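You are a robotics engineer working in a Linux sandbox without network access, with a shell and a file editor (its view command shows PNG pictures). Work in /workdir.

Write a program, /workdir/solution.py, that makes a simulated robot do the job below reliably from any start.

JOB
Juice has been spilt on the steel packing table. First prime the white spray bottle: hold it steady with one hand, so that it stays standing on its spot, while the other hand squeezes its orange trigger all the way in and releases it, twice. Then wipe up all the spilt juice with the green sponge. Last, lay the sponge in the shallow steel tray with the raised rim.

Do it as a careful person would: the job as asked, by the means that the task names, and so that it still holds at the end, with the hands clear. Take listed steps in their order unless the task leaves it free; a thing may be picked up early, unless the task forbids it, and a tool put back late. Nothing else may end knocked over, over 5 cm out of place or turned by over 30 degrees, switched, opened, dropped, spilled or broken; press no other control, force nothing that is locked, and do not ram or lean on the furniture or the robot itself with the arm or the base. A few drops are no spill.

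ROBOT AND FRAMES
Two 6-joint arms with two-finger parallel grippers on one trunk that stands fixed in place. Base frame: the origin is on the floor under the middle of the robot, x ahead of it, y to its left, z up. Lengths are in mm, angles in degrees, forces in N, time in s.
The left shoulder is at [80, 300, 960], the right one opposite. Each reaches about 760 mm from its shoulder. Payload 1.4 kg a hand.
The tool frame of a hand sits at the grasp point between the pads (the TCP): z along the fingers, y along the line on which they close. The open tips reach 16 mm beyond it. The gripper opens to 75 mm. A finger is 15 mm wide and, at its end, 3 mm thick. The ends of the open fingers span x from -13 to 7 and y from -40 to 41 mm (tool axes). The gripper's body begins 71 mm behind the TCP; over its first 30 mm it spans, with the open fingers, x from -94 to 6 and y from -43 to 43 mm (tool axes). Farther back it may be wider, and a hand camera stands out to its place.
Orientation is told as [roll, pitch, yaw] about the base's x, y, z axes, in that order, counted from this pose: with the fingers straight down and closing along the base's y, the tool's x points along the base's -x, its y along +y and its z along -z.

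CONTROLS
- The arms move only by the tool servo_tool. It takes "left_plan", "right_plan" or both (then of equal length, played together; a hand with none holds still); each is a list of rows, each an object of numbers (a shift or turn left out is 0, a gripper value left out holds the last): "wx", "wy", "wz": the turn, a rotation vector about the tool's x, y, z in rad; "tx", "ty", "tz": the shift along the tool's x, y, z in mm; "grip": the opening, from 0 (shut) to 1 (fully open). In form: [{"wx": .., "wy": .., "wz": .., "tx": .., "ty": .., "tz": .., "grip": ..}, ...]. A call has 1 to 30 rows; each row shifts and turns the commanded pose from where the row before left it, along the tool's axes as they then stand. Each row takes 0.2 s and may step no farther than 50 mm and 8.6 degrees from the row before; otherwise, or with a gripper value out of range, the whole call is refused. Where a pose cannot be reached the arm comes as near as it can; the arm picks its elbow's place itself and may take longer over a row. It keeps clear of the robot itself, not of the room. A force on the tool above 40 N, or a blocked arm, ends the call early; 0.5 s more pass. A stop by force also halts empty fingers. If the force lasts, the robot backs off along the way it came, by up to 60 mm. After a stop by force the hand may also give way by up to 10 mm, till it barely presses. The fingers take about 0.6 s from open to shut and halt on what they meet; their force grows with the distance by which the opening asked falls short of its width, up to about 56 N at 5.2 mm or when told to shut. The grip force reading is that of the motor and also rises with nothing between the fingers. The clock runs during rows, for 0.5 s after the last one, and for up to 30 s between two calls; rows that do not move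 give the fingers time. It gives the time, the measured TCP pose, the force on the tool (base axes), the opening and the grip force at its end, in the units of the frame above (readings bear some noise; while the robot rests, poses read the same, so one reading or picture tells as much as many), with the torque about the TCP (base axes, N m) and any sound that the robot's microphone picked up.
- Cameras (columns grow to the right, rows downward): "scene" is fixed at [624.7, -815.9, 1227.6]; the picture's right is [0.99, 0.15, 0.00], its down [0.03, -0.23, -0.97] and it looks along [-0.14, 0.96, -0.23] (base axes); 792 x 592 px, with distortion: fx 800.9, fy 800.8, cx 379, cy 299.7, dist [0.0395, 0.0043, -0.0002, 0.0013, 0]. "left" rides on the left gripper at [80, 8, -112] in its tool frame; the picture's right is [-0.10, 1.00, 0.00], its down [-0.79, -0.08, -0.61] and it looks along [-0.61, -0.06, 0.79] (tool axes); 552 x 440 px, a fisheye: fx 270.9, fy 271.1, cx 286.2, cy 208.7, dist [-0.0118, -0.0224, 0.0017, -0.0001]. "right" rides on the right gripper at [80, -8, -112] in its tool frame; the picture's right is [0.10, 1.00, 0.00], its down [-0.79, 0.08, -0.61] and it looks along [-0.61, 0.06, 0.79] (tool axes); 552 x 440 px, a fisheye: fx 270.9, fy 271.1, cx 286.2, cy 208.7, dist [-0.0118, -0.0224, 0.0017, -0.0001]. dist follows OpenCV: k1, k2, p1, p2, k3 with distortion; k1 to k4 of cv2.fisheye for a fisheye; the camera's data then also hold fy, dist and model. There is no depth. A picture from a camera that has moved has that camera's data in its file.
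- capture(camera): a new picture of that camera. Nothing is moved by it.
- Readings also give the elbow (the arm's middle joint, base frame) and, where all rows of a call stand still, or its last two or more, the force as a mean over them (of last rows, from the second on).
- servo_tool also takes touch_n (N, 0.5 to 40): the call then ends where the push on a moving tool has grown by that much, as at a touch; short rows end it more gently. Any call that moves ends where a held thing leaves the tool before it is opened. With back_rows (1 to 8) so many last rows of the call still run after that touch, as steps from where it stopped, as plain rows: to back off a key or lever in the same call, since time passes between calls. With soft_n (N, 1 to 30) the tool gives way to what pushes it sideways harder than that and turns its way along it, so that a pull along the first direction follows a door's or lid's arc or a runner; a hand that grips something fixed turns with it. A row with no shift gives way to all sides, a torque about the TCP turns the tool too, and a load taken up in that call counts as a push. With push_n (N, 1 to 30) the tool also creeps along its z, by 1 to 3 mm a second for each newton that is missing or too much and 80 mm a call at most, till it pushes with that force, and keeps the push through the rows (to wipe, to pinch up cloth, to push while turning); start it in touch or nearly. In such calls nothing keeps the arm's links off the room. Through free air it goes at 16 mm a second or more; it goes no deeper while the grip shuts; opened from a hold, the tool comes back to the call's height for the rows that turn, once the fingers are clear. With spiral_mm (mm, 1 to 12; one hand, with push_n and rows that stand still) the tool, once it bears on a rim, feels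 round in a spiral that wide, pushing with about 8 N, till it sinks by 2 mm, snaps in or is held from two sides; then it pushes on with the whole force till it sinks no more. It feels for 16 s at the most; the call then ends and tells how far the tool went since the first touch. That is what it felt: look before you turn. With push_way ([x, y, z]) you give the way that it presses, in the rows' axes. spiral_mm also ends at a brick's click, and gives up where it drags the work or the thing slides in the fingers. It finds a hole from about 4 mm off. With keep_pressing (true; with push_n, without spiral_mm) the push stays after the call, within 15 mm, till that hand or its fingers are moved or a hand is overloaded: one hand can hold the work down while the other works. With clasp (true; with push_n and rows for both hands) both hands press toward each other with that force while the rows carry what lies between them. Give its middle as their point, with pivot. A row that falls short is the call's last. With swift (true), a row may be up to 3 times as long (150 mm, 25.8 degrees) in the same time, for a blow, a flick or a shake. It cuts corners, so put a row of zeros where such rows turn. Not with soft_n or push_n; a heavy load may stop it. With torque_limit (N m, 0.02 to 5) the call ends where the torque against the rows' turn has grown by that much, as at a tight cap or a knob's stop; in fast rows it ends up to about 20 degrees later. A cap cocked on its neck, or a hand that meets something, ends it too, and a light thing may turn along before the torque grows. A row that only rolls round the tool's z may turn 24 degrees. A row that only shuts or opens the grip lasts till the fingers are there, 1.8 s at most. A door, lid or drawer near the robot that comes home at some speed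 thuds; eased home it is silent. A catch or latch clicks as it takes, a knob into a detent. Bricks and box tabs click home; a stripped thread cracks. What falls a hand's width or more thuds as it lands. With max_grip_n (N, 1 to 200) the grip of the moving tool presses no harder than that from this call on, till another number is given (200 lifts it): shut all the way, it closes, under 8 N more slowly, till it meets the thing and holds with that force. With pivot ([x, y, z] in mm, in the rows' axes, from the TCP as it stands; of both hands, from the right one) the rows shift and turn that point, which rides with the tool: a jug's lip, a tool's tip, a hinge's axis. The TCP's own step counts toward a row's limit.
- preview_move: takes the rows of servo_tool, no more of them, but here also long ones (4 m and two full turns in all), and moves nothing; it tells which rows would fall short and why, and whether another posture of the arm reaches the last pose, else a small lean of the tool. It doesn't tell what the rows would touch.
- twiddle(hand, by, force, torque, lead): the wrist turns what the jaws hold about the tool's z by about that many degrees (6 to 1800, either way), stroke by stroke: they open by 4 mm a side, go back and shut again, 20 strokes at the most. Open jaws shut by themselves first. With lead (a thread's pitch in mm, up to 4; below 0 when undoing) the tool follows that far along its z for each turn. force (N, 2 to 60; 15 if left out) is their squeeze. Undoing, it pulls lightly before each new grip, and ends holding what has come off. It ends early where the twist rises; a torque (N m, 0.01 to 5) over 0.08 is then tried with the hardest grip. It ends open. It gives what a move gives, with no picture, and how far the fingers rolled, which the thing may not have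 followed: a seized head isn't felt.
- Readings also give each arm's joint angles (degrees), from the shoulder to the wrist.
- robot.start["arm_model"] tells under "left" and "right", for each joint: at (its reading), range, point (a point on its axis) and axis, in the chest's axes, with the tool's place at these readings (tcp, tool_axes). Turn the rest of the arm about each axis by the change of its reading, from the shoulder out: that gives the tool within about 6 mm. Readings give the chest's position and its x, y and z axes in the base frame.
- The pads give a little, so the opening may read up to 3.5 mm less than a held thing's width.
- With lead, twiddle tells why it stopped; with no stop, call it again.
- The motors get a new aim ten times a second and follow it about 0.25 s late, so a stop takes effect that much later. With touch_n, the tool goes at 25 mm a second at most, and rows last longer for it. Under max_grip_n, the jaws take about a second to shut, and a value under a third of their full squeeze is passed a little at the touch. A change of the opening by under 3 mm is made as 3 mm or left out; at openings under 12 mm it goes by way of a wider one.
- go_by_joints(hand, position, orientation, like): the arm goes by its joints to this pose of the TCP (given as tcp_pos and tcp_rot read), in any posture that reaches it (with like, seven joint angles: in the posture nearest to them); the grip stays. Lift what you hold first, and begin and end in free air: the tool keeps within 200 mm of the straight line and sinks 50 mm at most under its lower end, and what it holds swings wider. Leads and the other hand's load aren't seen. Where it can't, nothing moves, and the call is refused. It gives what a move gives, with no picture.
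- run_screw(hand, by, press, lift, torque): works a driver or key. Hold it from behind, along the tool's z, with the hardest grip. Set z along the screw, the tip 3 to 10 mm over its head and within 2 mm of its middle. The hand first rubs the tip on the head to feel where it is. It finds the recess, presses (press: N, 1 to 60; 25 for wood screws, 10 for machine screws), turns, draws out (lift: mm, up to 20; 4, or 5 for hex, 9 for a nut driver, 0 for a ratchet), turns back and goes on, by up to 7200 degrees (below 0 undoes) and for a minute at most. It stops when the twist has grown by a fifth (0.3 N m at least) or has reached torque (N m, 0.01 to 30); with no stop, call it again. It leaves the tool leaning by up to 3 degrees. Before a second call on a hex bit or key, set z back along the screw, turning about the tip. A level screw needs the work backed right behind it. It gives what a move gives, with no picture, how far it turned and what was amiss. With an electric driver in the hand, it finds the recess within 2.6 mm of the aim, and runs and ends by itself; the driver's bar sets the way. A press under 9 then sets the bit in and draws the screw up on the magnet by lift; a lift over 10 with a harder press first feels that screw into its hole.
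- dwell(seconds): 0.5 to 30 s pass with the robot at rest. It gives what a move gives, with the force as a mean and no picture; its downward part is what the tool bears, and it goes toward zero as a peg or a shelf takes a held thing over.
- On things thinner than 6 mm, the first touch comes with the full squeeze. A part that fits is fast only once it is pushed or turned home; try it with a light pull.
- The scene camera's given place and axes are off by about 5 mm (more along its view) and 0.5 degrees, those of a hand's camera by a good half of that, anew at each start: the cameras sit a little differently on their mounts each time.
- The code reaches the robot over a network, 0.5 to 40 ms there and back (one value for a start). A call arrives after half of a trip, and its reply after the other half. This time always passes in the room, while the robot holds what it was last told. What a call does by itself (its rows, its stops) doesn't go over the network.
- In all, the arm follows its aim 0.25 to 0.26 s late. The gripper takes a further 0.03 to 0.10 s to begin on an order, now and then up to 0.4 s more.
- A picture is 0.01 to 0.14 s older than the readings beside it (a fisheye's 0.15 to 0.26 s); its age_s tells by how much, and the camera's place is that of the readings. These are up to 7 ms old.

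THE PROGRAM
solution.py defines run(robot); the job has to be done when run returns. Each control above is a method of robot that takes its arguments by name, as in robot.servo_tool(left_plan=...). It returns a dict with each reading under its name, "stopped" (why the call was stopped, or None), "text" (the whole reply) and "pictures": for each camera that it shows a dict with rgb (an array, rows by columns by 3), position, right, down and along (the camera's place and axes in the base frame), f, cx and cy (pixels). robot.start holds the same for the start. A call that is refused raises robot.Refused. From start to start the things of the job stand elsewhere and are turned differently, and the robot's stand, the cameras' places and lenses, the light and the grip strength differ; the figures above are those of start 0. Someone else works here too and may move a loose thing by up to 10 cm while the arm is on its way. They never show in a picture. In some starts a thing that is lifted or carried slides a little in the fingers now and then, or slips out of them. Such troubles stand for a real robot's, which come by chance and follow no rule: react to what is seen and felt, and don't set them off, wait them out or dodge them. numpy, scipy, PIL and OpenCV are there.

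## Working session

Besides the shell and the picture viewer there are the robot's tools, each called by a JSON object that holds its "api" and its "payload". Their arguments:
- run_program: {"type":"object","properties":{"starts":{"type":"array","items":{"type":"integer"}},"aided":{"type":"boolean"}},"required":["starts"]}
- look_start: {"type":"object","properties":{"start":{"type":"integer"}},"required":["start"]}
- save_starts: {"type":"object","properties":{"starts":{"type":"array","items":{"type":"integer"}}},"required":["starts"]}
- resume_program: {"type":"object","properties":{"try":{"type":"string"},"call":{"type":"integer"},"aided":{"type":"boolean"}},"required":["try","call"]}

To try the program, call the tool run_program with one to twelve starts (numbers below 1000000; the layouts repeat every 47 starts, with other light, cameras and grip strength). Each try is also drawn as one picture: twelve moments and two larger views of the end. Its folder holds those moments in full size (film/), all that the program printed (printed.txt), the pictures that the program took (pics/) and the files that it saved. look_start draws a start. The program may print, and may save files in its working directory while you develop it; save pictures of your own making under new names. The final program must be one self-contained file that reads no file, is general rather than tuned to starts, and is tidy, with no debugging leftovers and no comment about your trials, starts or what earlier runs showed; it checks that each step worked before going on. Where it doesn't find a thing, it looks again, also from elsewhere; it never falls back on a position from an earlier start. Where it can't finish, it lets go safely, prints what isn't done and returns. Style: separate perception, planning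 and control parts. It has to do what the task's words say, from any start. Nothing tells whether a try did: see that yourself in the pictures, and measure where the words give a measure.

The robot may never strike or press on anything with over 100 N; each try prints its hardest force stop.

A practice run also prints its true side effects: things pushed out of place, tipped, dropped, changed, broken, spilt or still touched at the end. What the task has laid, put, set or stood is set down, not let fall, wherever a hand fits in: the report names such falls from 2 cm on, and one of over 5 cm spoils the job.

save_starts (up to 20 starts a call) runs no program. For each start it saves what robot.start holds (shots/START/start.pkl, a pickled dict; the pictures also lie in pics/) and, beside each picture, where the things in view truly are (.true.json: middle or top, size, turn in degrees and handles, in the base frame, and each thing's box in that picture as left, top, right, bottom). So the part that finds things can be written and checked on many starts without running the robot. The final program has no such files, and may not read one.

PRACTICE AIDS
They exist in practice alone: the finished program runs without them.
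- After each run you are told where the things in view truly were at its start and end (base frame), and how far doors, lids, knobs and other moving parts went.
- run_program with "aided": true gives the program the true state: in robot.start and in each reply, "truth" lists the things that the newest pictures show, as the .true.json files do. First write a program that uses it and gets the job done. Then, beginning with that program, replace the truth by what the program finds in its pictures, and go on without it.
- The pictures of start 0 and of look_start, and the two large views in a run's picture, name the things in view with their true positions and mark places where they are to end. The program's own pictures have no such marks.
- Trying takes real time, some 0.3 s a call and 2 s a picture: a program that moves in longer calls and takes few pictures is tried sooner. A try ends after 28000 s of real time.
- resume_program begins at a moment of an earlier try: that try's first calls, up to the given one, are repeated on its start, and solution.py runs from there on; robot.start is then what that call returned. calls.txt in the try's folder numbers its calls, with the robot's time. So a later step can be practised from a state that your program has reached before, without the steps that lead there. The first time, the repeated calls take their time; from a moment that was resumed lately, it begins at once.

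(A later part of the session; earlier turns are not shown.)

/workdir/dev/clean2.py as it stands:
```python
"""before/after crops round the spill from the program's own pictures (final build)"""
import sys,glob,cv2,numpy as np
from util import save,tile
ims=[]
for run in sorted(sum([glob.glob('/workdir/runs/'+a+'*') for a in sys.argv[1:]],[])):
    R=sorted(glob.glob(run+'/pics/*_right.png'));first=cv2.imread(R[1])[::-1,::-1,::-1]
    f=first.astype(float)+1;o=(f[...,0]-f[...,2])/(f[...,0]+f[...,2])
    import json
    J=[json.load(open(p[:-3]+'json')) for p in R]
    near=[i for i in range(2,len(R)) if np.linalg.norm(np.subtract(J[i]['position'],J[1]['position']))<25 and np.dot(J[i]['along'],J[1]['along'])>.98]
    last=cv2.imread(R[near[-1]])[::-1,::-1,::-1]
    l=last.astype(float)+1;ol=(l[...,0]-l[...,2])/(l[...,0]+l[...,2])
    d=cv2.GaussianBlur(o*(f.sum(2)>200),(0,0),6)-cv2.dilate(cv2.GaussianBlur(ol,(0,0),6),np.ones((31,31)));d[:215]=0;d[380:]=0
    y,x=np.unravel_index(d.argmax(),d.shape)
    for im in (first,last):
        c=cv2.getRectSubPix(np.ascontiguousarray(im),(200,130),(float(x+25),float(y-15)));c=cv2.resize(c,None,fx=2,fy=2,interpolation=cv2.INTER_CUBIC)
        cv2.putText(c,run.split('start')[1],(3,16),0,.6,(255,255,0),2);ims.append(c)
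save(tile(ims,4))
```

View /workdir/runs/041_start393/film.png

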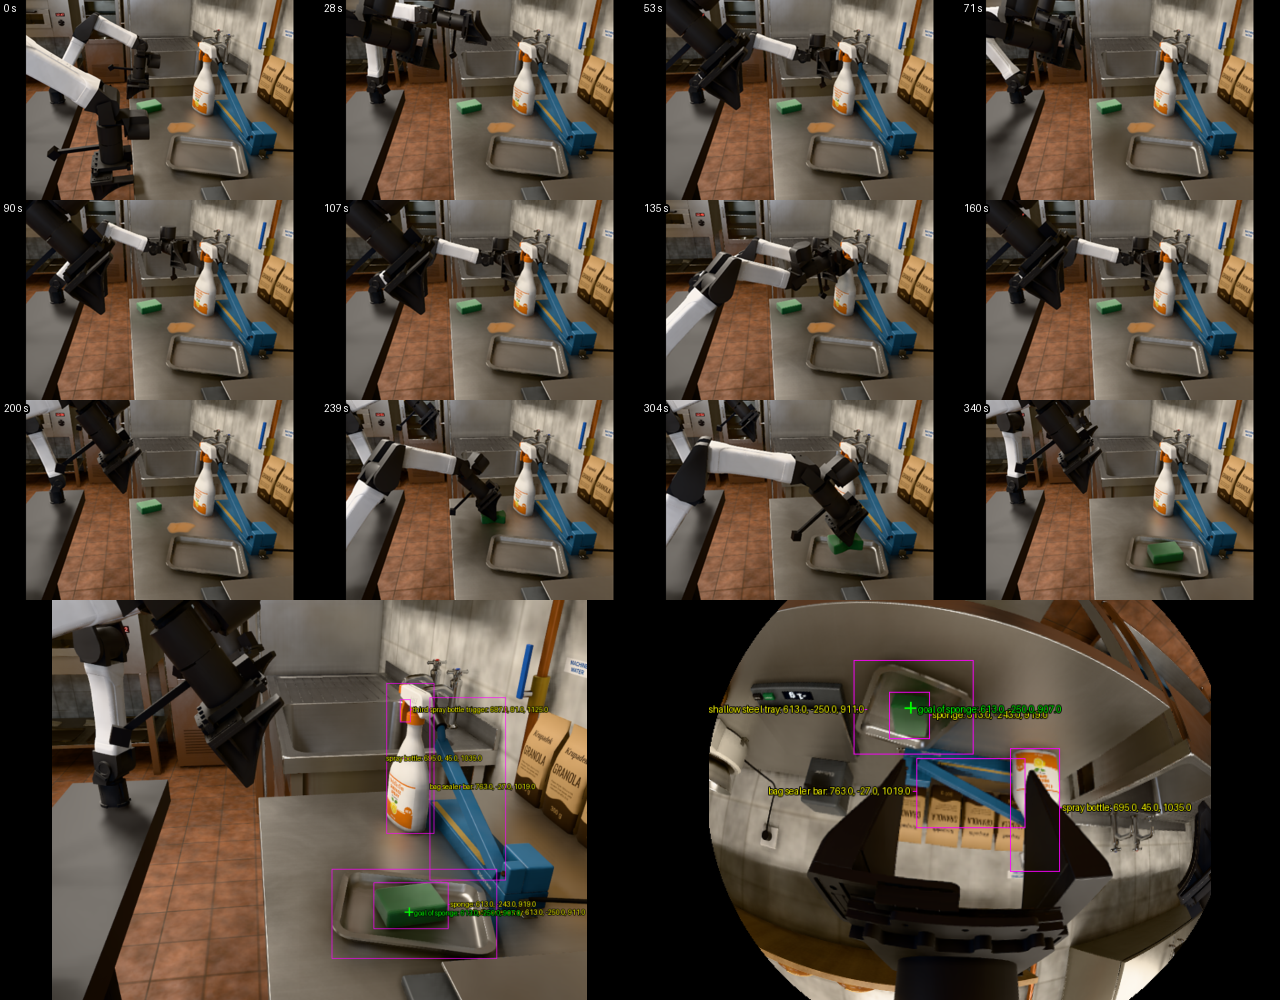

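View /tmp/v041.png

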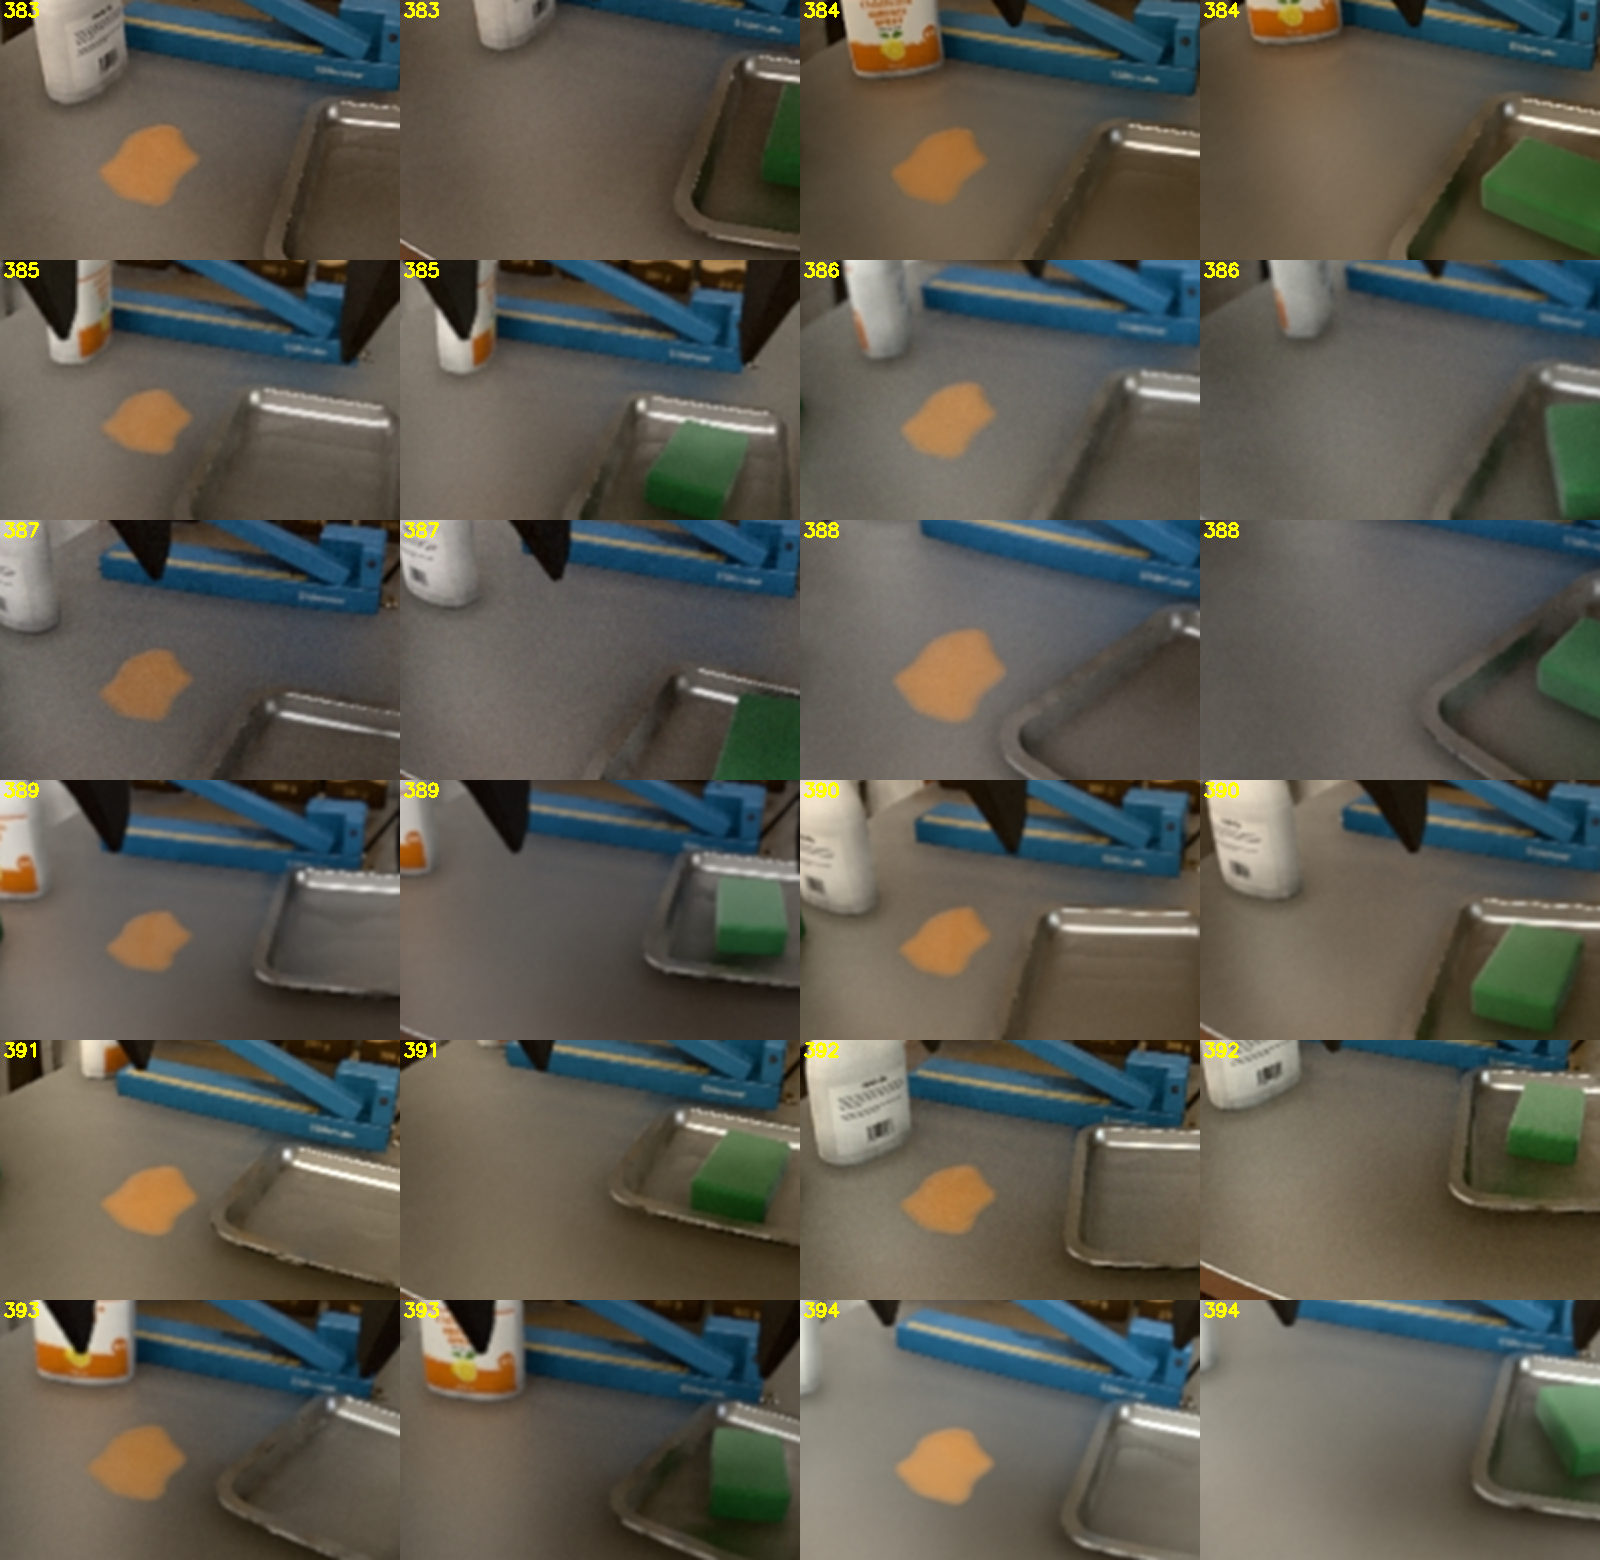

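```bash
cd /workdir/runs/041_start393 && sed -n 15,50p calls.txt | cut -c1-220; ls pics | head -40 | tr '\n' ' '
```

```text
15 37.8 s capture
16 39.7 s servo_tool
17 39.7 s capture
18 41.6 s servo_tool
19 41.7 s capture
20 43.4 s servo_tool
21 43.4 s capture
22 45.3 s servo_tool
23 45.3 s capture
24 46.6 s servo_tool
25 47.5 s servo_tool
26 48.5 s servo_tool
27 49.8 s servo_tool
28 50.7 s servo_tool
29 50.8 s capture
30 52.0 s servo_tool
31 53.2 s servo_tool
32 54.1 s servo_tool
33 54.1 s capture
34 55.6 s servo_tool
35 56.6 s servo_tool
36 57.5 s servo_tool
37 57.5 s capture
38 59.1 s servo_tool
39 60.7 s servo_tool
40 62.0 s servo_tool
41 64.4 s servo_tool
42 68.5 s servo_tool
43 71.5 s servo_tool
44 71.5 s capture
45 71.7 s capture
46 77.9 s servo_tool
47 77.9 s capture
48 84.8 s servo_tool
49 86.1 s servo_tool
50 86.1 s capture
000_left.json 000_left.png 000_right.json 000_right.png 000_scene.json 000_scene.png 006_left.json 006_left.png 007_right.json 007_right.png 011_left.json 011_left.png 012_right.json 012_right.png 015_left.json 015_left.png 019_left.json 019_left.png 021_left.json 021_left.png 024_left.json 024_left.png 026_left.json 026_left.png 028_left.json 028_left.png 035_left.json 035_left.png 040_left.json 040_left.png 044_left.json 044_left.png 054_left.json 054_left.png 055_right.json 055_right.png 058_left.json 058_left.png 062_left.json 062_left.png 
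```

```bash
cd /workdir/runs/041_start393 && ls pics/*.png | sed -n 14,32p | tr '\n' ' '; python3 -c "
import cv2,numpy as np,glob
P=sorted(glob.glob('pics/*_left.png'))
print(P)
sel=[p for p in P if p[5:8] in ('040','044')]+P[18:22]
ims=[cv2.imread(p)[::-1,::-1].copy() for p in sel]
for i,p in zip(ims,sel): cv2.putText(i,p[5:8],(5,20),0,.7,(0,255,255),2)
cv2.imwrite('/tmp/v.png',np.vstack([np.hstack(ims[:3]),np.hstack(ims[3:6])]))
"
```

```text
pics/035_left.png pics/040_left.png pics/044_left.png pics/054_left.png pics/055_right.png pics/058_left.png pics/062_left.png pics/064_left.png pics/066_left.png pics/069_left.png pics/071_left.png pics/077_left.png pics/083_left.png pics/087_left.png pics/091_left.png pics/094_right.png pics/096_right.png pics/099_right.png pics/105_right.png ['pics/000_left.png', 'pics/006_left.png', 'pics/011_left.png', 'pics/015_left.png', 'pics/019_left.png', 'pics/021_left.png', 'pics/024_left.png', 'pics/026_left.png', 'pics/028_left.png', 'pics/035_left.png', 'pics/040_left.png', 'pics/044_left.png', 'pics/054_left.png', 'pics/058_left.png', 'pics/062_left.png', 'pics/064_left.png', 'pics/066_left.png', 'pics/069_left.png', 'pics/071_left.png', 'pics/077_left.png', 'pics/083_left.png', 'pics/087_left.png', 'pics/091_left.png', 'pics/145_left.png', 'pics/148_left.png', 'pics/152_left.png', 'pics/197_left.png', 'pics/199_left.png', 'pics/228_left.png', 'pics/238_left.png', 'pics/242_left.png', 'pics/246_left.png', 'pics/248_left.png']
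```

View /tmp/v.png

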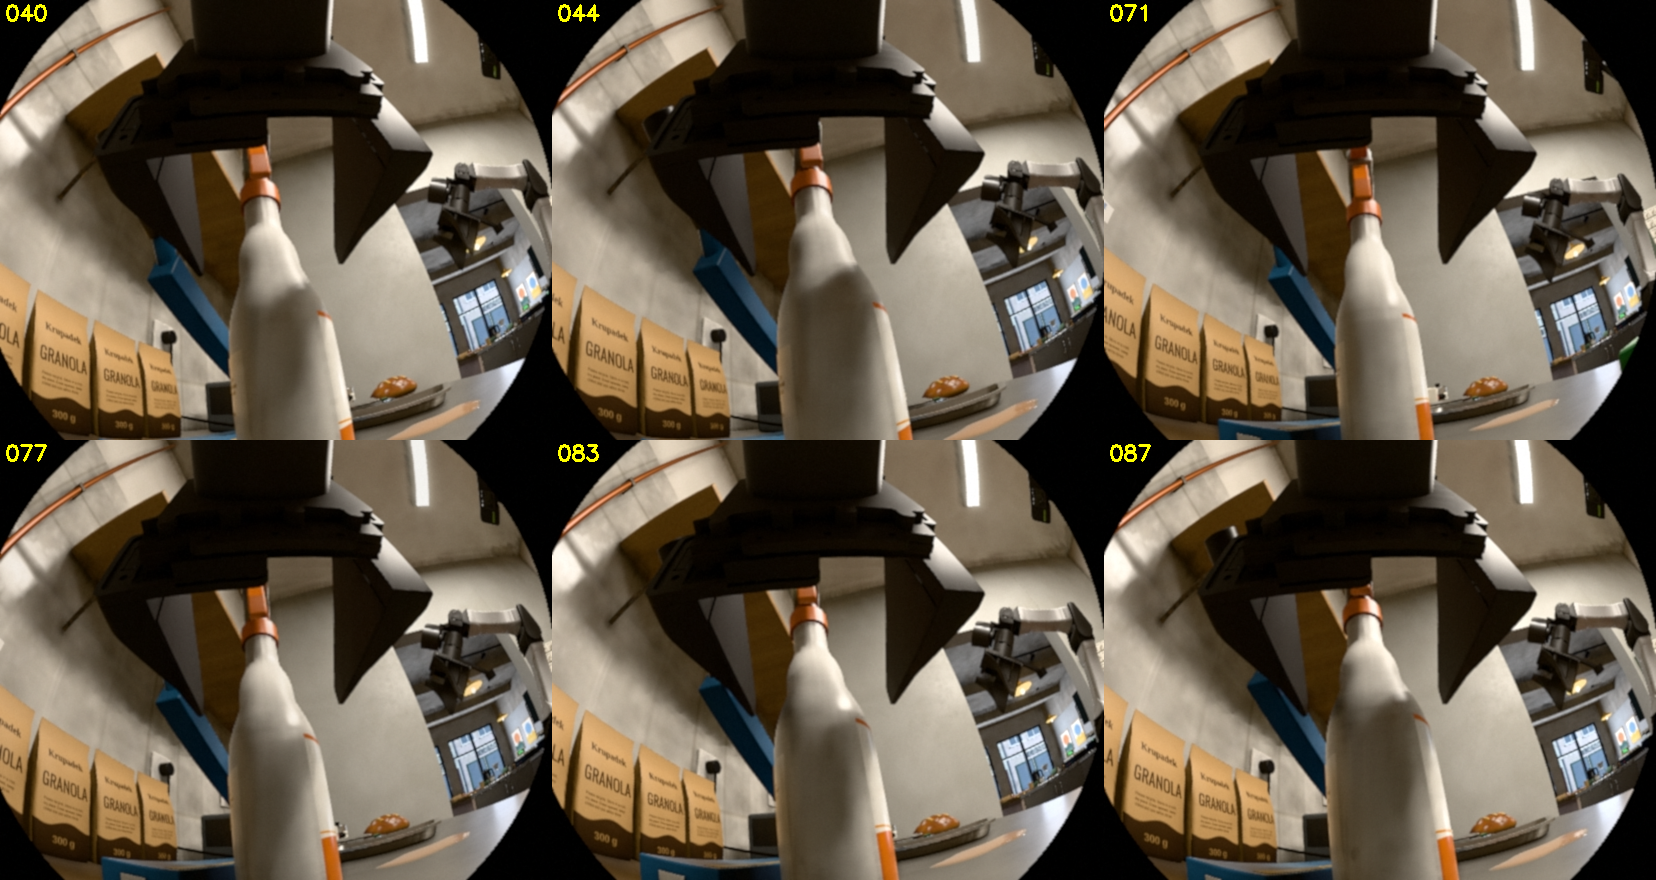

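{"api": "run_program", "payload": {"starts": [395,396,397,398,399,400,401,402,403,404,405,406]}}

```text
start 395: the program ran to its end; ended at 388 s after 260 calls; force stops 0; side effects: none; picture: runs/042_start395/film.png
truly, at the start (base frame, mm): spray bottle middle [653.0, 205.0, 1035.0], turned 166.0 degrees; third spray bottle trigger middle [689.0, 196.0, 1125.0], turned to -0.0 degrees (shut 0.0, open 20.0); sponge middle [530.0, 130.0, 915.0]; shallow steel tray middle [589.0, -210.0, 911.0], turned -172.0 degrees; label scale print button middle [585.0, -488.0, 919.0], slid to -0.0 (shut 0.0, open 3.0); label scale tare button middle [585.0, -522.0, 919.0], slid to -0.0 (shut 0.0, open 3.0); label scale middle [695.0, -430.0, 909.0], turned -90.0 degrees; label scale pan middle [719.0, -430.0, 929.0], slid to 0.2 (shut 0.0, open 9.0); rye loaf middle [528.0, -700.0, 937.0], turned 20.0 degrees
truly, at the end (base frame, mm): spray bottle middle [654.0, 212.0, 1035.0], turned 167.0 degrees; third spray bottle trigger middle [690.0, 203.0, 1125.0], turned to -0.0 degrees (shut 0.0, open 20.0); sponge middle [591.0, -206.0, 919.0]; shallow steel tray middle [589.0, -210.0, 911.0], turned -172.0 degrees; label scale print button middle [585.0, -488.0, 919.0], slid to -0.0 (shut 0.0, open 3.0)
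truly, parts that move: third spray bottle trigger turns from 0 (shut) to 20 (open) degrees: -0 at the start, -0 to 20 on the way, -0 at the end; label scale print button slides from 0 (shut) to 3 (open) mm: -0 at the start, -0 to -0 on the way, -0 at the end; label scale tare button slides from 0 (shut) to 3 (open) mm: -0 at the start, -0 to -0 on the way, -0 at the end; label scale pan slides from 0 (shut) to 9 (open) mm: 0.2 at the start, 0.2 to 0.2 on the way, 0.2 at the end; bag sealer bar turns from 0 (shut) to 22 (open) degrees: 22 at the start, 22 to 22 on the way, 22 at the end; stopcock turns from 90 (shut) to 0 (open) degrees: 0 at the start, 0 to 0 on the way, 0 at the end
The two hands cannot both get at the bottle as it stands; for the priming it is moved by 0 mm and turned by 75 degrees.
Done.

start 396: the program ran to its end; ended at 264 s after 168 calls; force stops 0; side effects: none; picture: runs/042_start396/film.png
truly, at the start (base frame, mm): spray bottle middle [589.0, 205.0, 1035.0], turned 5.0 degrees; third spray bottle trigger middle [552.0, 202.0, 1125.0], turned to -0.0 degrees (shut 0.0, open 20.0); sponge middle [480.0, 130.0, 915.0]; shallow steel tray middle [574.0, -202.0, 911.0], turned -88.0 degrees; label scale print button middle [603.0, -488.0, 919.0], slid to -0.0 (shut 0.0, open 3.0); label scale tare button middle [603.0, -522.0, 919.0], slid to -0.0 (shut 0.0, open 3.0); label scale middle [713.0, -430.0, 909.0], turned -90.0 degrees
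truly, at the end (base frame, mm): spray bottle middle [590.0, 205.0, 1035.0], turned 5.0 degrees; third spray bottle trigger middle [553.0, 201.0, 1125.0], turned to -0.0 degrees (shut 0.0, open 20.0); sponge middle [576.0, -196.0, 919.0]; shallow steel tray middle [574.0, -202.0, 911.0], turned -88.0 degrees; bag sealer bar middle [763.0, 23.0, 1019.0], turned to 22.0 degrees (shut 0.0, open 22.0); label scale print button middle [603.0, -488.0, 919.0], slid to -0.0 (shut 0.0, open 3.0)
truly, parts that move: third spray bottle trigger turns from 0 (shut) to 20 (open) degrees: -0 at the start, -0 to 20 on the way, -0 at the end; label scale print button slides from 0 (shut) to 3 (open) mm: -0 at the start, -0 to -0 on the way, -0 at the end; label scale tare button slides from 0 (shut) to 3 (open) mm: -0 at the start, -0 to -0 on the way, -0 at the end; bag sealer bar turns from 0 (shut) to 22 (open) degrees: 22 at the start, 22 to 22 on the way, 22 at the end; label scale pan slides from 0 (shut) to 9 (open) mm: 0.2 at the start, 0.2 to 0.2 on the way, 0.2 at the end
Done.

start 397: the program ran to its end; ended at 412 s after 279 calls; force stops 0; side effects: none; picture: runs/042_start397/film.png
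truly, at the start (base frame, mm): spray bottle middle [615.0, 215.0, 1035.0], turned -166.0 degrees; third spray bottle trigger middle [651.0, 223.0, 1125.0], turned to -0.0 degrees (shut 0.0, open 20.0); sponge middle [480.0, 130.0, 915.0]; shallow steel tray middle [600.0, -203.0, 911.0], turned -108.0 degrees; label scale print button middle [567.0, -521.0, 919.0], slid to -0.0 (shut 0.0, open 3.0); label scale tare button middle [567.0, -555.0, 919.0], slid to -0.0 (shut 0.0, open 3.0); label scale middle [677.0, -463.0, 909.0], turned -90.0 degrees; label scale pan middle [701.0, -463.0, 929.0], slid to 0.2 (shut 0.0, open 9.0)
truly, at the end (base frame, mm): spray bottle middle [613.0, 221.0, 1035.0], turned -168.0 degrees; third spray bottle trigger middle [649.0, 228.0, 1125.0], turned to -0.0 degrees (shut 0.0, open 20.0); sponge middle [607.0, -194.0, 919.0]; shallow steel tray middle [600.0, -203.0, 911.0], turned -108.0 degrees; bag sealer bar middle [763.0, 23.0, 1019.0], turned to 22.0 degrees (shut 0.0, open 22.0); label scale print button middle [567.0, -521.0, 919.0], slid to -0.0 (shut 0.0, open 3.0)
truly, parts that move: third spray bottle trigger turns from 0 (shut) to 20 (open) degrees: -0 at the start, -0 to 20 on the way, -0 at the end; label scale print button slides from 0 (shut) to 3 (open) mm: -0 at the start, -0 to -0 on the way, -0 at the end; label scale tare button slides from 0 (shut) to 3 (open) mm: -0 at the start, -0 to -0 on the way, -0 at the end; label scale pan slides from 0 (shut) to 9 (open) mm: 0.2 at the start, 0.2 to 0.2 on the way, 0.2 at the end; bag sealer bar turns from 0 (shut) to 22 (open) degrees: 22 at the start, 22 to 22 on the way, 22 at the end; stopcock turns from 90 (shut) to 0 (open) degrees: 0 at the start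, 0 to 0 on the way, 0 at the end
The two hands cannot both get at the bottle as it stands; for the priming it is moved by 0 mm and turned by 45 degrees.
wiping up the juice: some juice is left
Done.

start 398: the program ran to its end; ended at 512 s after 368 calls; force stops 0; side effects: none; picture: runs/042_start398/film.png
truly, at the start (base frame, mm): spray bottle middle [819.0, 215.0, 1035.0], turned -159.0 degrees; third spray bottle trigger middle [854.0, 228.0, 1125.0], turned to -0.0 degrees (shut 0.0, open 20.0); sponge middle [480.0, 130.0, 915.0]; shallow steel tray middle [609.0, -217.0, 911.0], turned 176.0 degrees; label scale print button middle [596.0, -488.0, 919.0], slid to -0.0 (shut 0.0, open 3.0); label scale tare button middle [596.0, -522.0, 919.0], slid to -0.0 (shut 0.0, open 3.0); label scale middle [706.0, -430.0, 909.0], turned -90.0 degrees; label scale pan middle [730.0, -430.0, 929.0], slid to 0.2 (shut 0.0, open 9.0)
truly, at the end (base frame, mm): spray bottle middle [811.0, 218.0, 1035.0], turned -172.0 degrees; third spray bottle trigger middle [847.0, 224.0, 1125.0], turned to -0.0 degrees (shut 0.0, open 20.0); sponge middle [608.0, -206.0, 919.0]; shallow steel tray middle [609.0, -217.0, 911.0], turned 176.0 degrees; label scale print button middle [596.0, -488.0, 919.0], slid to -0.0 (shut 0.0, open 3.0); bag sealer bar middle [763.0, 23.0, 1019.0], turned to 22.0 degrees (shut 0.0, open 22.0)
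truly, parts that move: third spray bottle trigger turns from 0 (shut) to 20 (open) degrees: -0 at the start, -0 to 20 on the way, -0 at the end; label scale print button slides from 0 (shut) to 3 (open) mm: -0 at the start, -0 to -0 on the way, -0 at the end; label scale tare button slides from 0 (shut) to 3 (open) mm: -0 at the start, -0 to -0 on the way, -0 at the end; label scale pan slides from 0 (shut) to 9 (open) mm: 0.2 at the start, 0.2 to 0.2 on the way, 0.2 at the end; bag sealer bar turns from 0 (shut) to 22 (open) degrees: 22 at the start, 22 to 22 on the way, 22 at the end; stopcock turns from 90 (shut) to 0 (open) degrees: 0 at the start, 0 to 0 on the way, 0 at the end
The two hands cannot both get at the bottle as it stands; for the priming it is moved by 148 mm and turned by 15 degrees.
Done.

start 399: the program ran to its end; ended at 266 s after 171 calls; force stops 0; side effects: none; picture: runs/042_start399/film.png
truly, at the start (base frame, mm): spray bottle middle [585.0, 192.0, 1035.0], turned 162.0 degrees; third spray bottle trigger middle [620.0, 181.0, 1125.0], turned to -0.0 degrees (shut 0.0, open 20.0); sponge middle [430.0, 130.0, 915.0]; shallow steel tray middle [574.0, -184.0, 911.0], turned 162.0 degrees; label scale print button middle [555.0, -488.0, 919.0], slid to -0.0 (shut 0.0, open 3.0); label scale tare button middle [555.0, -522.0, 919.0], slid to -0.0 (shut 0.0, open 3.0); label scale middle [665.0, -430.0, 909.0], turned -90.0 degrees; label scale pan middle [689.0, -430.0, 929.0], slid to 0.2 (shut 0.0, open 9.0); bag sealer bar middle [713.0, 23.0, 1019.0], turned to 22.0 degrees (shut 0.0, open 22.0); rye loaf middle [498.0, -700.0, 937.0], turned 20.0 degrees
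truly, at the end (base frame, mm): spray bottle middle [585.0, 190.0, 1035.0], turned 162.0 degrees; third spray bottle trigger middle [620.0, 179.0, 1125.0], turned to -0.0 degrees (shut 0.0, open 20.0); sponge middle [578.0, -181.0, 919.0]; shallow steel tray middle [574.0, -184.0, 911.0], turned 162.0 degrees; bag sealer bar middle [713.0, 23.0, 1019.0], turned to 22.0 degrees (shut 0.0, open 22.0); label scale print button middle [555.0, -488.0, 919.0], slid to -0.0 (shut 0.0, open 3.0); label scale tare button middle [555.0, -522.0, 919.0], slid to -0.0 (shut 0.0, open 3.0); label scale middle [665.0, -430.0, 909.0], turned -90.0 degrees; label scale pan middle [689.0, -430.0, 929.0], slid to 0.2 (shut 0.0, open 9.0)
truly, parts that move: third spray bottle trigger turns from 0 (shut) to 20 (open) degrees: -0 at the start, -0 to 20 on the way, -0 at the end; label scale print button slides from 0 (shut) to 3 (open) mm: -0 at the start, -0 to -0 on the way, -0 at the end; label scale tare button slides from 0 (shut) to 3 (open) mm: -0 at the start, -0 to -0 on the way, -0 at the end; label scale pan slides from 0 (shut) to 9 (open) mm: 0.2 at the start, 0.2 to 0.2 on the way, 0.2 at the end; bag sealer bar turns from 0 (shut) to 22 (open) degrees: 22 at the start, 22 to 22 on the way, 22 at the end; stopcock turns from 90 (shut) to 0 (open) degrees: 0 at the start, 0 to 0 on the way, 0 at the end
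Done.

start 400: the program ran to its end; ended at 287 s after 171 calls; force stops 0; side effects: none; picture: runs/042_start400/film.png
truly, at the start (base frame, mm): spray bottle middle [698.0, 178.0, 1035.0], turned -126.0 degrees; third spray bottle trigger middle [720.0, 208.0, 1125.0], turned to -0.0 degrees (shut 0.0, open 20.0); sponge middle [480.0, 130.0, 915.0]; shallow steel tray middle [560.0, -196.0, 911.0], turned -14.0 degrees; label scale print button middle [534.0, -488.0, 919.0], slid to -0.0 (shut 0.0, open 3.0); label scale tare button middle [534.0, -522.0, 919.0], slid to -0.0 (shut 0.0, open 3.0); label scale middle [644.0, -430.0, 909.0], turned -90.0 degrees; label scale pan middle [668.0, -430.0, 929.0], slid to 0.2 (shut 0.0, open 9.0); rye loaf middle [477.0, -700.0, 937.0], turned 20.0 degrees
truly, at the end (base frame, mm): spray bottle middle [703.0, 180.0, 1035.0], turned -134.0 degrees; third spray bottle trigger middle [729.0, 206.0, 1125.0], turned to -0.0 degrees (shut 0.0, open 20.0); sponge middle [565.0, -196.0, 919.0]; shallow steel tray middle [560.0, -196.0, 911.0], turned -14.0 degrees; label scale print button middle [534.0, -488.0, 919.0], slid to -0.0 (shut 0.0, open 3.0); label scale middle [644.0, -430.0, 909.0], turned -90.0 degrees; label scale tare button middle [534.0, -522.0, 919.0], slid to -0.0 (shut 0.0, open 3.0); bag sealer bar middle [763.0, 23.0, 1019.0], turned to 22.0 degrees (shut 0.0, open 22.0); label scale pan middle [668.0, -430.0, 929.0], slid to 0.2 (shut 0.0, open 9.0)
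truly, parts that move: third spray bottle trigger turns from 0 (shut) to 20 (open) degrees: -0 at the start, -0 to 20 on the way, -0 at the end; label scale print button slides from 0 (shut) to 3 (open) mm: -0 at the start, -0 to -0 on the way, -0 at the end; label scale tare button slides from 0 (shut) to 3 (open) mm: -0 at the start, -0 to -0 on the way, -0 at the end; label scale pan slides from 0 (shut) to 9 (open) mm: 0.2 at the start, 0.2 to 0.2 on the way, 0.2 at the end; bag sealer bar turns from 0 (shut) to 22 (open) degrees: 22 at the start, 22 to 22 on the way, 22 at the end; stopcock turns from 90 (shut) to 0 (open) degrees: 0 at the start, 0 to 0 on the way, 0 at the end
Done.

start 401: the program ran to its end; ended at 280 s after 179 calls; force stops 0; side effects: none; picture: runs/042_start401/film.png
truly, at the start (base frame, mm): spray bottle middle [568.0, 179.0, 1035.0], turned -59.0 degrees; third spray bottle trigger middle [549.0, 211.0, 1125.0], turned to -0.0 degrees (shut 0.0, open 20.0); sponge middle [430.0, 130.0, 915.0]; shallow steel tray middle [552.0, -196.0, 911.0], turned -86.0 degrees; label scale print button middle [543.0, -488.0, 919.0], slid to -0.0 (shut 0.0, open 3.0); label scale tare button middle [543.0, -522.0, 919.0], slid to -0.0 (shut 0.0, open 3.0); label scale middle [653.0, -430.0, 909.0], turned -90.0 degrees; label scale pan middle [677.0, -430.0, 929.0], slid to 0.2 (shut 0.0, open 9.0); rye loaf middle [486.0, -700.0, 937.0], turned 20.0 degrees; bag sealer bar middle [713.0, 23.0, 1019.0], turned to 22.0 degrees (shut 0.0, open 22.0)
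truly, at the end (base frame, mm): spray bottle middle [567.0, 177.0, 1035.0], turned -60.0 degrees; third spray bottle trigger middle [549.0, 209.0, 1125.0], turned to -0.0 degrees (shut 0.0, open 20.0); sponge middle [548.0, -194.0, 919.0]; shallow steel tray middle [552.0, -196.0, 911.0], turned -86.0 degrees; bag sealer bar middle [713.0, 23.0, 1019.0], turned to 22.0 degrees (shut 0.0, open 22.0); label scale print button middle [543.0, -488.0, 919.0], slid to -0.0 (shut 0.0, open 3.0); label scale tare button middle [543.0, -522.0, 919.0], slid to -0.0 (shut 0.0, open 3.0); label scale middle [653.0, -430.0, 909.0], turned -90.0 degrees; label scale pan middle [677.0, -430.0, 929.0], slid to 0.2 (shut 0.0, open 9.0)
truly, parts that move: third spray bottle trigger turns from 0 (shut) to 20 (open) degrees: -0 at the start, -0 to 20 on the way, -0 at the end; label scale print button slides from 0 (shut) to 3 (open) mm: -0 at the start, -0 to -0 on the way, -0 at the end; label scale tare button slides from 0 (shut) to 3 (open) mm: -0 at the start, -0 to -0 on the way, -0 at the end; label scale pan slides from 0 (shut) to 9 (open) mm: 0.2 at the start, 0.2 to 0.2 on the way, 0.2 at the end; bag sealer bar turns from 0 (shut) to 22 (open) degrees: 22 at the start, 22 to 22 on the way, 22 at the end; stopcock turns from 90 (shut) to 0 (open) degrees: 0 at the start, 0 to 0 on the way, 0 at the end
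Done.

start 402: the program ran to its end; ended at 458 s after 321 calls; force stops 0; side effects: none; picture: runs/042_start402/film.png
truly, at the start (base frame, mm): spray bottle middle [753.0, 169.0, 1035.0], turned -105.0 degrees; third spray bottle trigger middle [762.0, 205.0, 1125.0], turned to -0.0 degrees (shut 0.0, open 20.0); sponge middle [530.0, 130.0, 915.0]; shallow steel tray middle [564.0, -195.0, 911.0], turned 86.0 degrees; label scale print button middle [582.0, -488.0, 919.0], slid to -0.0 (shut 0.0, open 3.0); label scale tare button middle [582.0, -522.0, 919.0], slid to -0.0 (shut 0.0, open 3.0); label scale middle [692.0, -430.0, 909.0], turned -90.0 degrees; label scale pan middle [716.0, -430.0, 929.0], slid to 0.2 (shut 0.0, open 9.0); rye loaf middle [525.0, -700.0, 937.0], turned 20.0 degrees
truly, at the end (base frame, mm): spray bottle middle [754.0, 172.0, 1035.0], turned -103.0 degrees; third spray bottle trigger middle [763.0, 207.0, 1125.0], turned to -0.0 degrees (shut 0.0, open 20.0); sponge middle [563.0, -191.0, 919.0]; shallow steel tray middle [564.0, -195.0, 911.0], turned 86.0 degrees; label scale print button middle [582.0, -488.0, 919.0], slid to -0.0 (shut 0.0, open 3.0); label scale tare button middle [582.0, -522.0, 919.0], slid to -0.0 (shut 0.0, open 3.0)
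truly, parts that move: third spray bottle trigger turns from 0 (shut) to 20 (open) degrees: -0 at the start, -0 to 20 on the way, -0 at the end; label scale print button slides from 0 (shut) to 3 (open) mm: -0 at the start, -0 to -0 on the way, -0 at the end; label scale tare button slides from 0 (shut) to 3 (open) mm: -0 at the start, -0 to -0 on the way, -0 at the end; label scale pan slides from 0 (shut) to 9 (open) mm: 0.2 at the start, 0.2 to 0.2 on the way, 0.2 at the end; bag sealer bar turns from 0 (shut) to 22 (open) degrees: 22 at the start, 22 to 22 on the way, 22 at the end; stopcock turns from 90 (shut) to 0 (open) degrees: 0 at the start, 0 to 0 on the way, 0 at the end
The two hands cannot both get at the bottle as it stands; for the priming it is moved by 43 mm and turned by 45 degrees.
Done.

start 403: the program ran to its end; ended at 266 s after 173 calls; force stops 0; side effects: none; picture: runs/042_start403/film.png
truly, at the start (base frame, mm): spray bottle middle [595.0, 126.0, 1035.0], turned -2.0 degrees; third spray bottle trigger middle [558.0, 127.0, 1125.0], turned to -0.0 degrees (shut 0.0, open 20.0); sponge middle [430.0, 180.0, 915.0]; shallow steel tray middle [482.0, -154.0, 911.0], turned 174.0 degrees; label scale print button middle [558.0, -438.0, 919.0], slid to -0.0 (shut 0.0, open 3.0); label scale tare button middle [558.0, -472.0, 919.0], slid to -0.0 (shut 0.0, open 3.0); label scale middle [668.0, -380.0, 909.0], turned -90.0 degrees; label scale pan middle [692.0, -380.0, 929.0], slid to 0.2 (shut 0.0, open 9.0); rye loaf middle [501.0, -650.0, 937.0], turned 20.0 degrees
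truly, at the end (base frame, mm): spray bottle middle [594.0, 125.0, 1035.0], turned -3.0 degrees; third spray bottle trigger middle [557.0, 127.0, 1125.0], turned to -0.0 degrees (shut 0.0, open 20.0); sponge middle [481.0, -154.0, 919.0]; shallow steel tray middle [482.0, -154.0, 911.0], turned 174.0 degrees; bag sealer bar middle [713.0, 73.0, 1019.0], turned to 22.0 degrees (shut 0.0, open 22.0); label scale print button middle [558.0, -438.0, 919.0], slid to -0.0 (shut 0.0, open 3.0); label scale tare button middle [558.0, -472.0, 919.0], slid to -0.0 (shut 0.0, open 3.0); label scale middle [668.0, -380.0, 909.0], turned -90.0 degrees; label scale pan middle [692.0, -380.0, 929.0], slid to 0.2 (shut 0.0, open 9.0)
truly, parts that move: third spray bottle trigger turns from 0 (shut) to 20 (open) degrees: -0 at the start, -0 to 20 on the way, -0 at the end; label scale print button slides from 0 (shut) to 3 (open) mm: -0 at the start, -0 to -0 on the way, -0 at the end; label scale tare button slides from 0 (shut) to 3 (open) mm: -0 at the start, -0 to -0 on the way, -0 at the end; label scale pan slides from 0 (shut) to 9 (open) mm: 0.2 at the start, 0.2 to 0.2 on the way, 0.2 at the end; bag sealer bar turns from 0 (shut) to 22 (open) degrees: 22 at the start, 22 to 22 on the way, 22 at the end
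Done.

start 404: the program ran to its end; ended at 272 s after 186 calls; force stops 0; side effects: none; picture: runs/042_start404/film.png
truly, at the start (base frame, mm): spray bottle middle [568.0, 188.0, 1035.0], turned -161.0 degrees; third spray bottle trigger middle [603.0, 200.0, 1125.0], turned to -0.0 degrees (shut 0.0, open 20.0); sponge middle [430.0, 130.0, 915.0]; shallow steel tray middle [590.0, -177.0, 911.0], turned -176.0 degrees; label scale print button middle [552.0, -488.0, 919.0], slid to -0.0 (shut 0.0, open 3.0); label scale tare button middle [552.0, -522.0, 919.0], slid to -0.0 (shut 0.0, open 3.0); label scale middle [662.0, -430.0, 909.0], turned -90.0 degrees; label scale pan middle [686.0, -430.0, 929.0], slid to 0.2 (shut 0.0, open 9.0); rye loaf middle [495.0, -700.0, 937.0], turned 20.0 degrees; bag sealer bar middle [713.0, 23.0, 1019.0], turned to 22.0 degrees (shut 0.0, open 22.0)
truly, at the end (base frame, mm): spray bottle middle [567.0, 190.0, 1035.0], turned -159.0 degrees; third spray bottle trigger middle [602.0, 203.0, 1125.0], turned to -0.0 degrees (shut 0.0, open 20.0); sponge middle [591.0, -171.0, 919.0]; shallow steel tray middle [590.0, -177.0, 911.0], turned -176.0 degrees; bag sealer bar middle [713.0, 23.0, 1019.0], turned to 22.0 degrees (shut 0.0, open 22.0); label scale print button middle [552.0, -488.0, 919.0], slid to -0.0 (shut 0.0, open 3.0); label scale tare button middle [552.0, -522.0, 919.0], slid to -0.0 (shut 0.0, open 3.0); label scale middle [662.0, -430.0, 909.0], turned -90.0 degrees; label scale pan middle [686.0, -430.0, 929.0], slid to 0.2 (shut 0.0, open 9.0)
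truly, parts that move: third spray bottle trigger turns from 0 (shut) to 20 (open) degrees: -0 at the start, -0 to 20 on the way, -0 at the end; label scale print button slides from 0 (shut) to 3 (open) mm: -0 at the start, -0 to -0 on the way, -0 at the end; label scale tare button slides from 0 (shut) to 3 (open) mm: -0 at the start, -0 to -0 on the way, -0 at the end; label scale pan slides from 0 (shut) to 9 (open) mm: 0.2 at the start, 0.2 to 0.2 on the way, 0.2 at the end; bag sealer bar turns from 0 (shut) to 22 (open) degrees: 22 at the start, 22 to 22 on the way, 22 at the end; stopcock turns from 90 (shut) to 0 (open) degrees: 0 at the start, 0 to 0 on the way, 0 at the end
Done.

start 405: the program ran to its end; ended at 278 s after 181 calls; force stops 0; side effects: none; picture: runs/042_start405/film.png
truly, at the start (base frame, mm): spray bottle middle [642.0, 26.0, 1035.0], turned 128.0 degrees; third spray bottle trigger middle [664.0, -3.0, 1125.0], turned to -0.0 degrees (shut 0.0, open 20.0); sponge middle [430.0, 80.0, 915.0]; shallow steel tray middle [575.0, -255.0, 911.0], turned 175.0 degrees; label scale print button middle [566.0, -538.0, 919.0], slid to -0.0 (shut 0.0, open 3.0); label scale tare button middle [566.0, -572.0, 919.0], slid to -0.0 (shut 0.0, open 3.0); label scale middle [676.0, -480.0, 909.0], turned -90.0 degrees; label scale pan middle [700.0, -480.0, 929.0], slid to 0.2 (shut 0.0, open 9.0)
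truly, at the end (base frame, mm): spray bottle middle [641.0, 26.0, 1035.0], turned 129.0 degrees; third spray bottle trigger middle [664.0, -3.0, 1125.0], turned to -0.0 degrees (shut 0.0, open 20.0); sponge middle [576.0, -257.0, 919.0]; shallow steel tray middle [575.0, -255.0, 911.0], turned 175.0 degrees; bag sealer bar middle [713.0, -27.0, 1019.0], turned to 22.0 degrees (shut 0.0, open 22.0)
truly, parts that move: third spray bottle trigger turns from 0 (shut) to 20 (open) degrees: -0 at the start, -0 to 20 on the way, -0 at the end; label scale print button slides from 0 (shut) to 3 (open) mm: -0 at the start, -0 to -0 on the way, -0 at the end; label scale tare button slides from 0 (shut) to 3 (open) mm: -0 at the start, -0 to -0 on the way, -0 at the end; label scale pan slides from 0 (shut) to 9 (open) mm: 0.2 at the start, 0.2 to 0.2 on the way, 0.2 at the end; bag sealer bar turns from 0 (shut) to 22 (open) degrees: 22 at the start, 22 to 22 on the way, 22 at the end; stopcock turns from 90 (shut) to 0 (open) degrees: 0 at the start, 0 to 0 on the way, 0 at the end
Done.

start 406: the program ran to its end; ended at 430 s after 295 calls; force stops 0; side effects: none; picture: runs/042_start406/film.png
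truly, at the start (base frame, mm): spray bottle middle [748.0, 112.0, 1035.0], turned 73.0 degrees; third spray bottle trigger middle [737.0, 77.0, 1125.0], turned to -0.0 degrees (shut 0.0, open 20.0); sponge middle [530.0, 180.0, 915.0]; shallow steel tray middle [667.0, -137.0, 911.0], turned -7.0 degrees; label scale print button middle [617.0, -468.0, 919.0], slid to -0.0 (shut 0.0, open 3.0); label scale tare button middle [617.0, -502.0, 919.0], slid to -0.0 (shut 0.0, open 3.0); label scale middle [727.0, -410.0, 909.0], turned -90.0 degrees; label scale pan middle [751.0, -410.0, 929.0], slid to 0.2 (shut 0.0, open 9.0); rye loaf middle [560.0, -680.0, 937.0], turned 20.0 degrees
truly, at the end (base frame, mm): spray bottle middle [739.0, 109.0, 1035.0], turned 70.0 degrees; third spray bottle trigger middle [726.0, 74.0, 1125.0], turned to -0.0 degrees (shut 0.0, open 20.0); sponge middle [666.0, -133.0, 919.0]; shallow steel tray middle [667.0, -137.0, 911.0], turned -7.0 degrees; label scale print button middle [617.0, -468.0, 919.0], slid to -0.0 (shut 0.0, open 3.0); label scale tare button middle [617.0, -502.0, 919.0], slid to -0.0 (shut 0.0, open 3.0)
truly, parts that move: third spray bottle trigger turns from 0 (shut) to 20 (open) degrees: -0 at the start, -0 to 20 on the way, -0 at the end; label scale print button slides from 0 (shut) to 3 (open) mm: -0 at the start, -0 to -0 on the way, -0 at the end; label scale tare button slides from 0 (shut) to 3 (open) mm: -0 at the start, -0 to -0 on the way, -0 at the end; label scale pan slides from 0 (shut) to 9 (open) mm: 0.2 at the start, 0.2 to 0.2 on the way, 0.2 at the end; bag sealer bar turns from 0 (shut) to 22 (open) degrees: 22 at the start, 22 to 22 on the way, 22 at the end; stopcock turns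 from 90 (shut) to 0 (open) degrees: 0 at the start, 0 to 0 on the way, 0 at the end
The two hands cannot both get at the bottle as it stands; for the priming it is moved by 16 mm and turned by 45 degrees.
Done.
```

```bash
cd /workdir/dev && OMP_NUM_THREADS=1 python3 clean2.py 042
```

```text
(no output)
```

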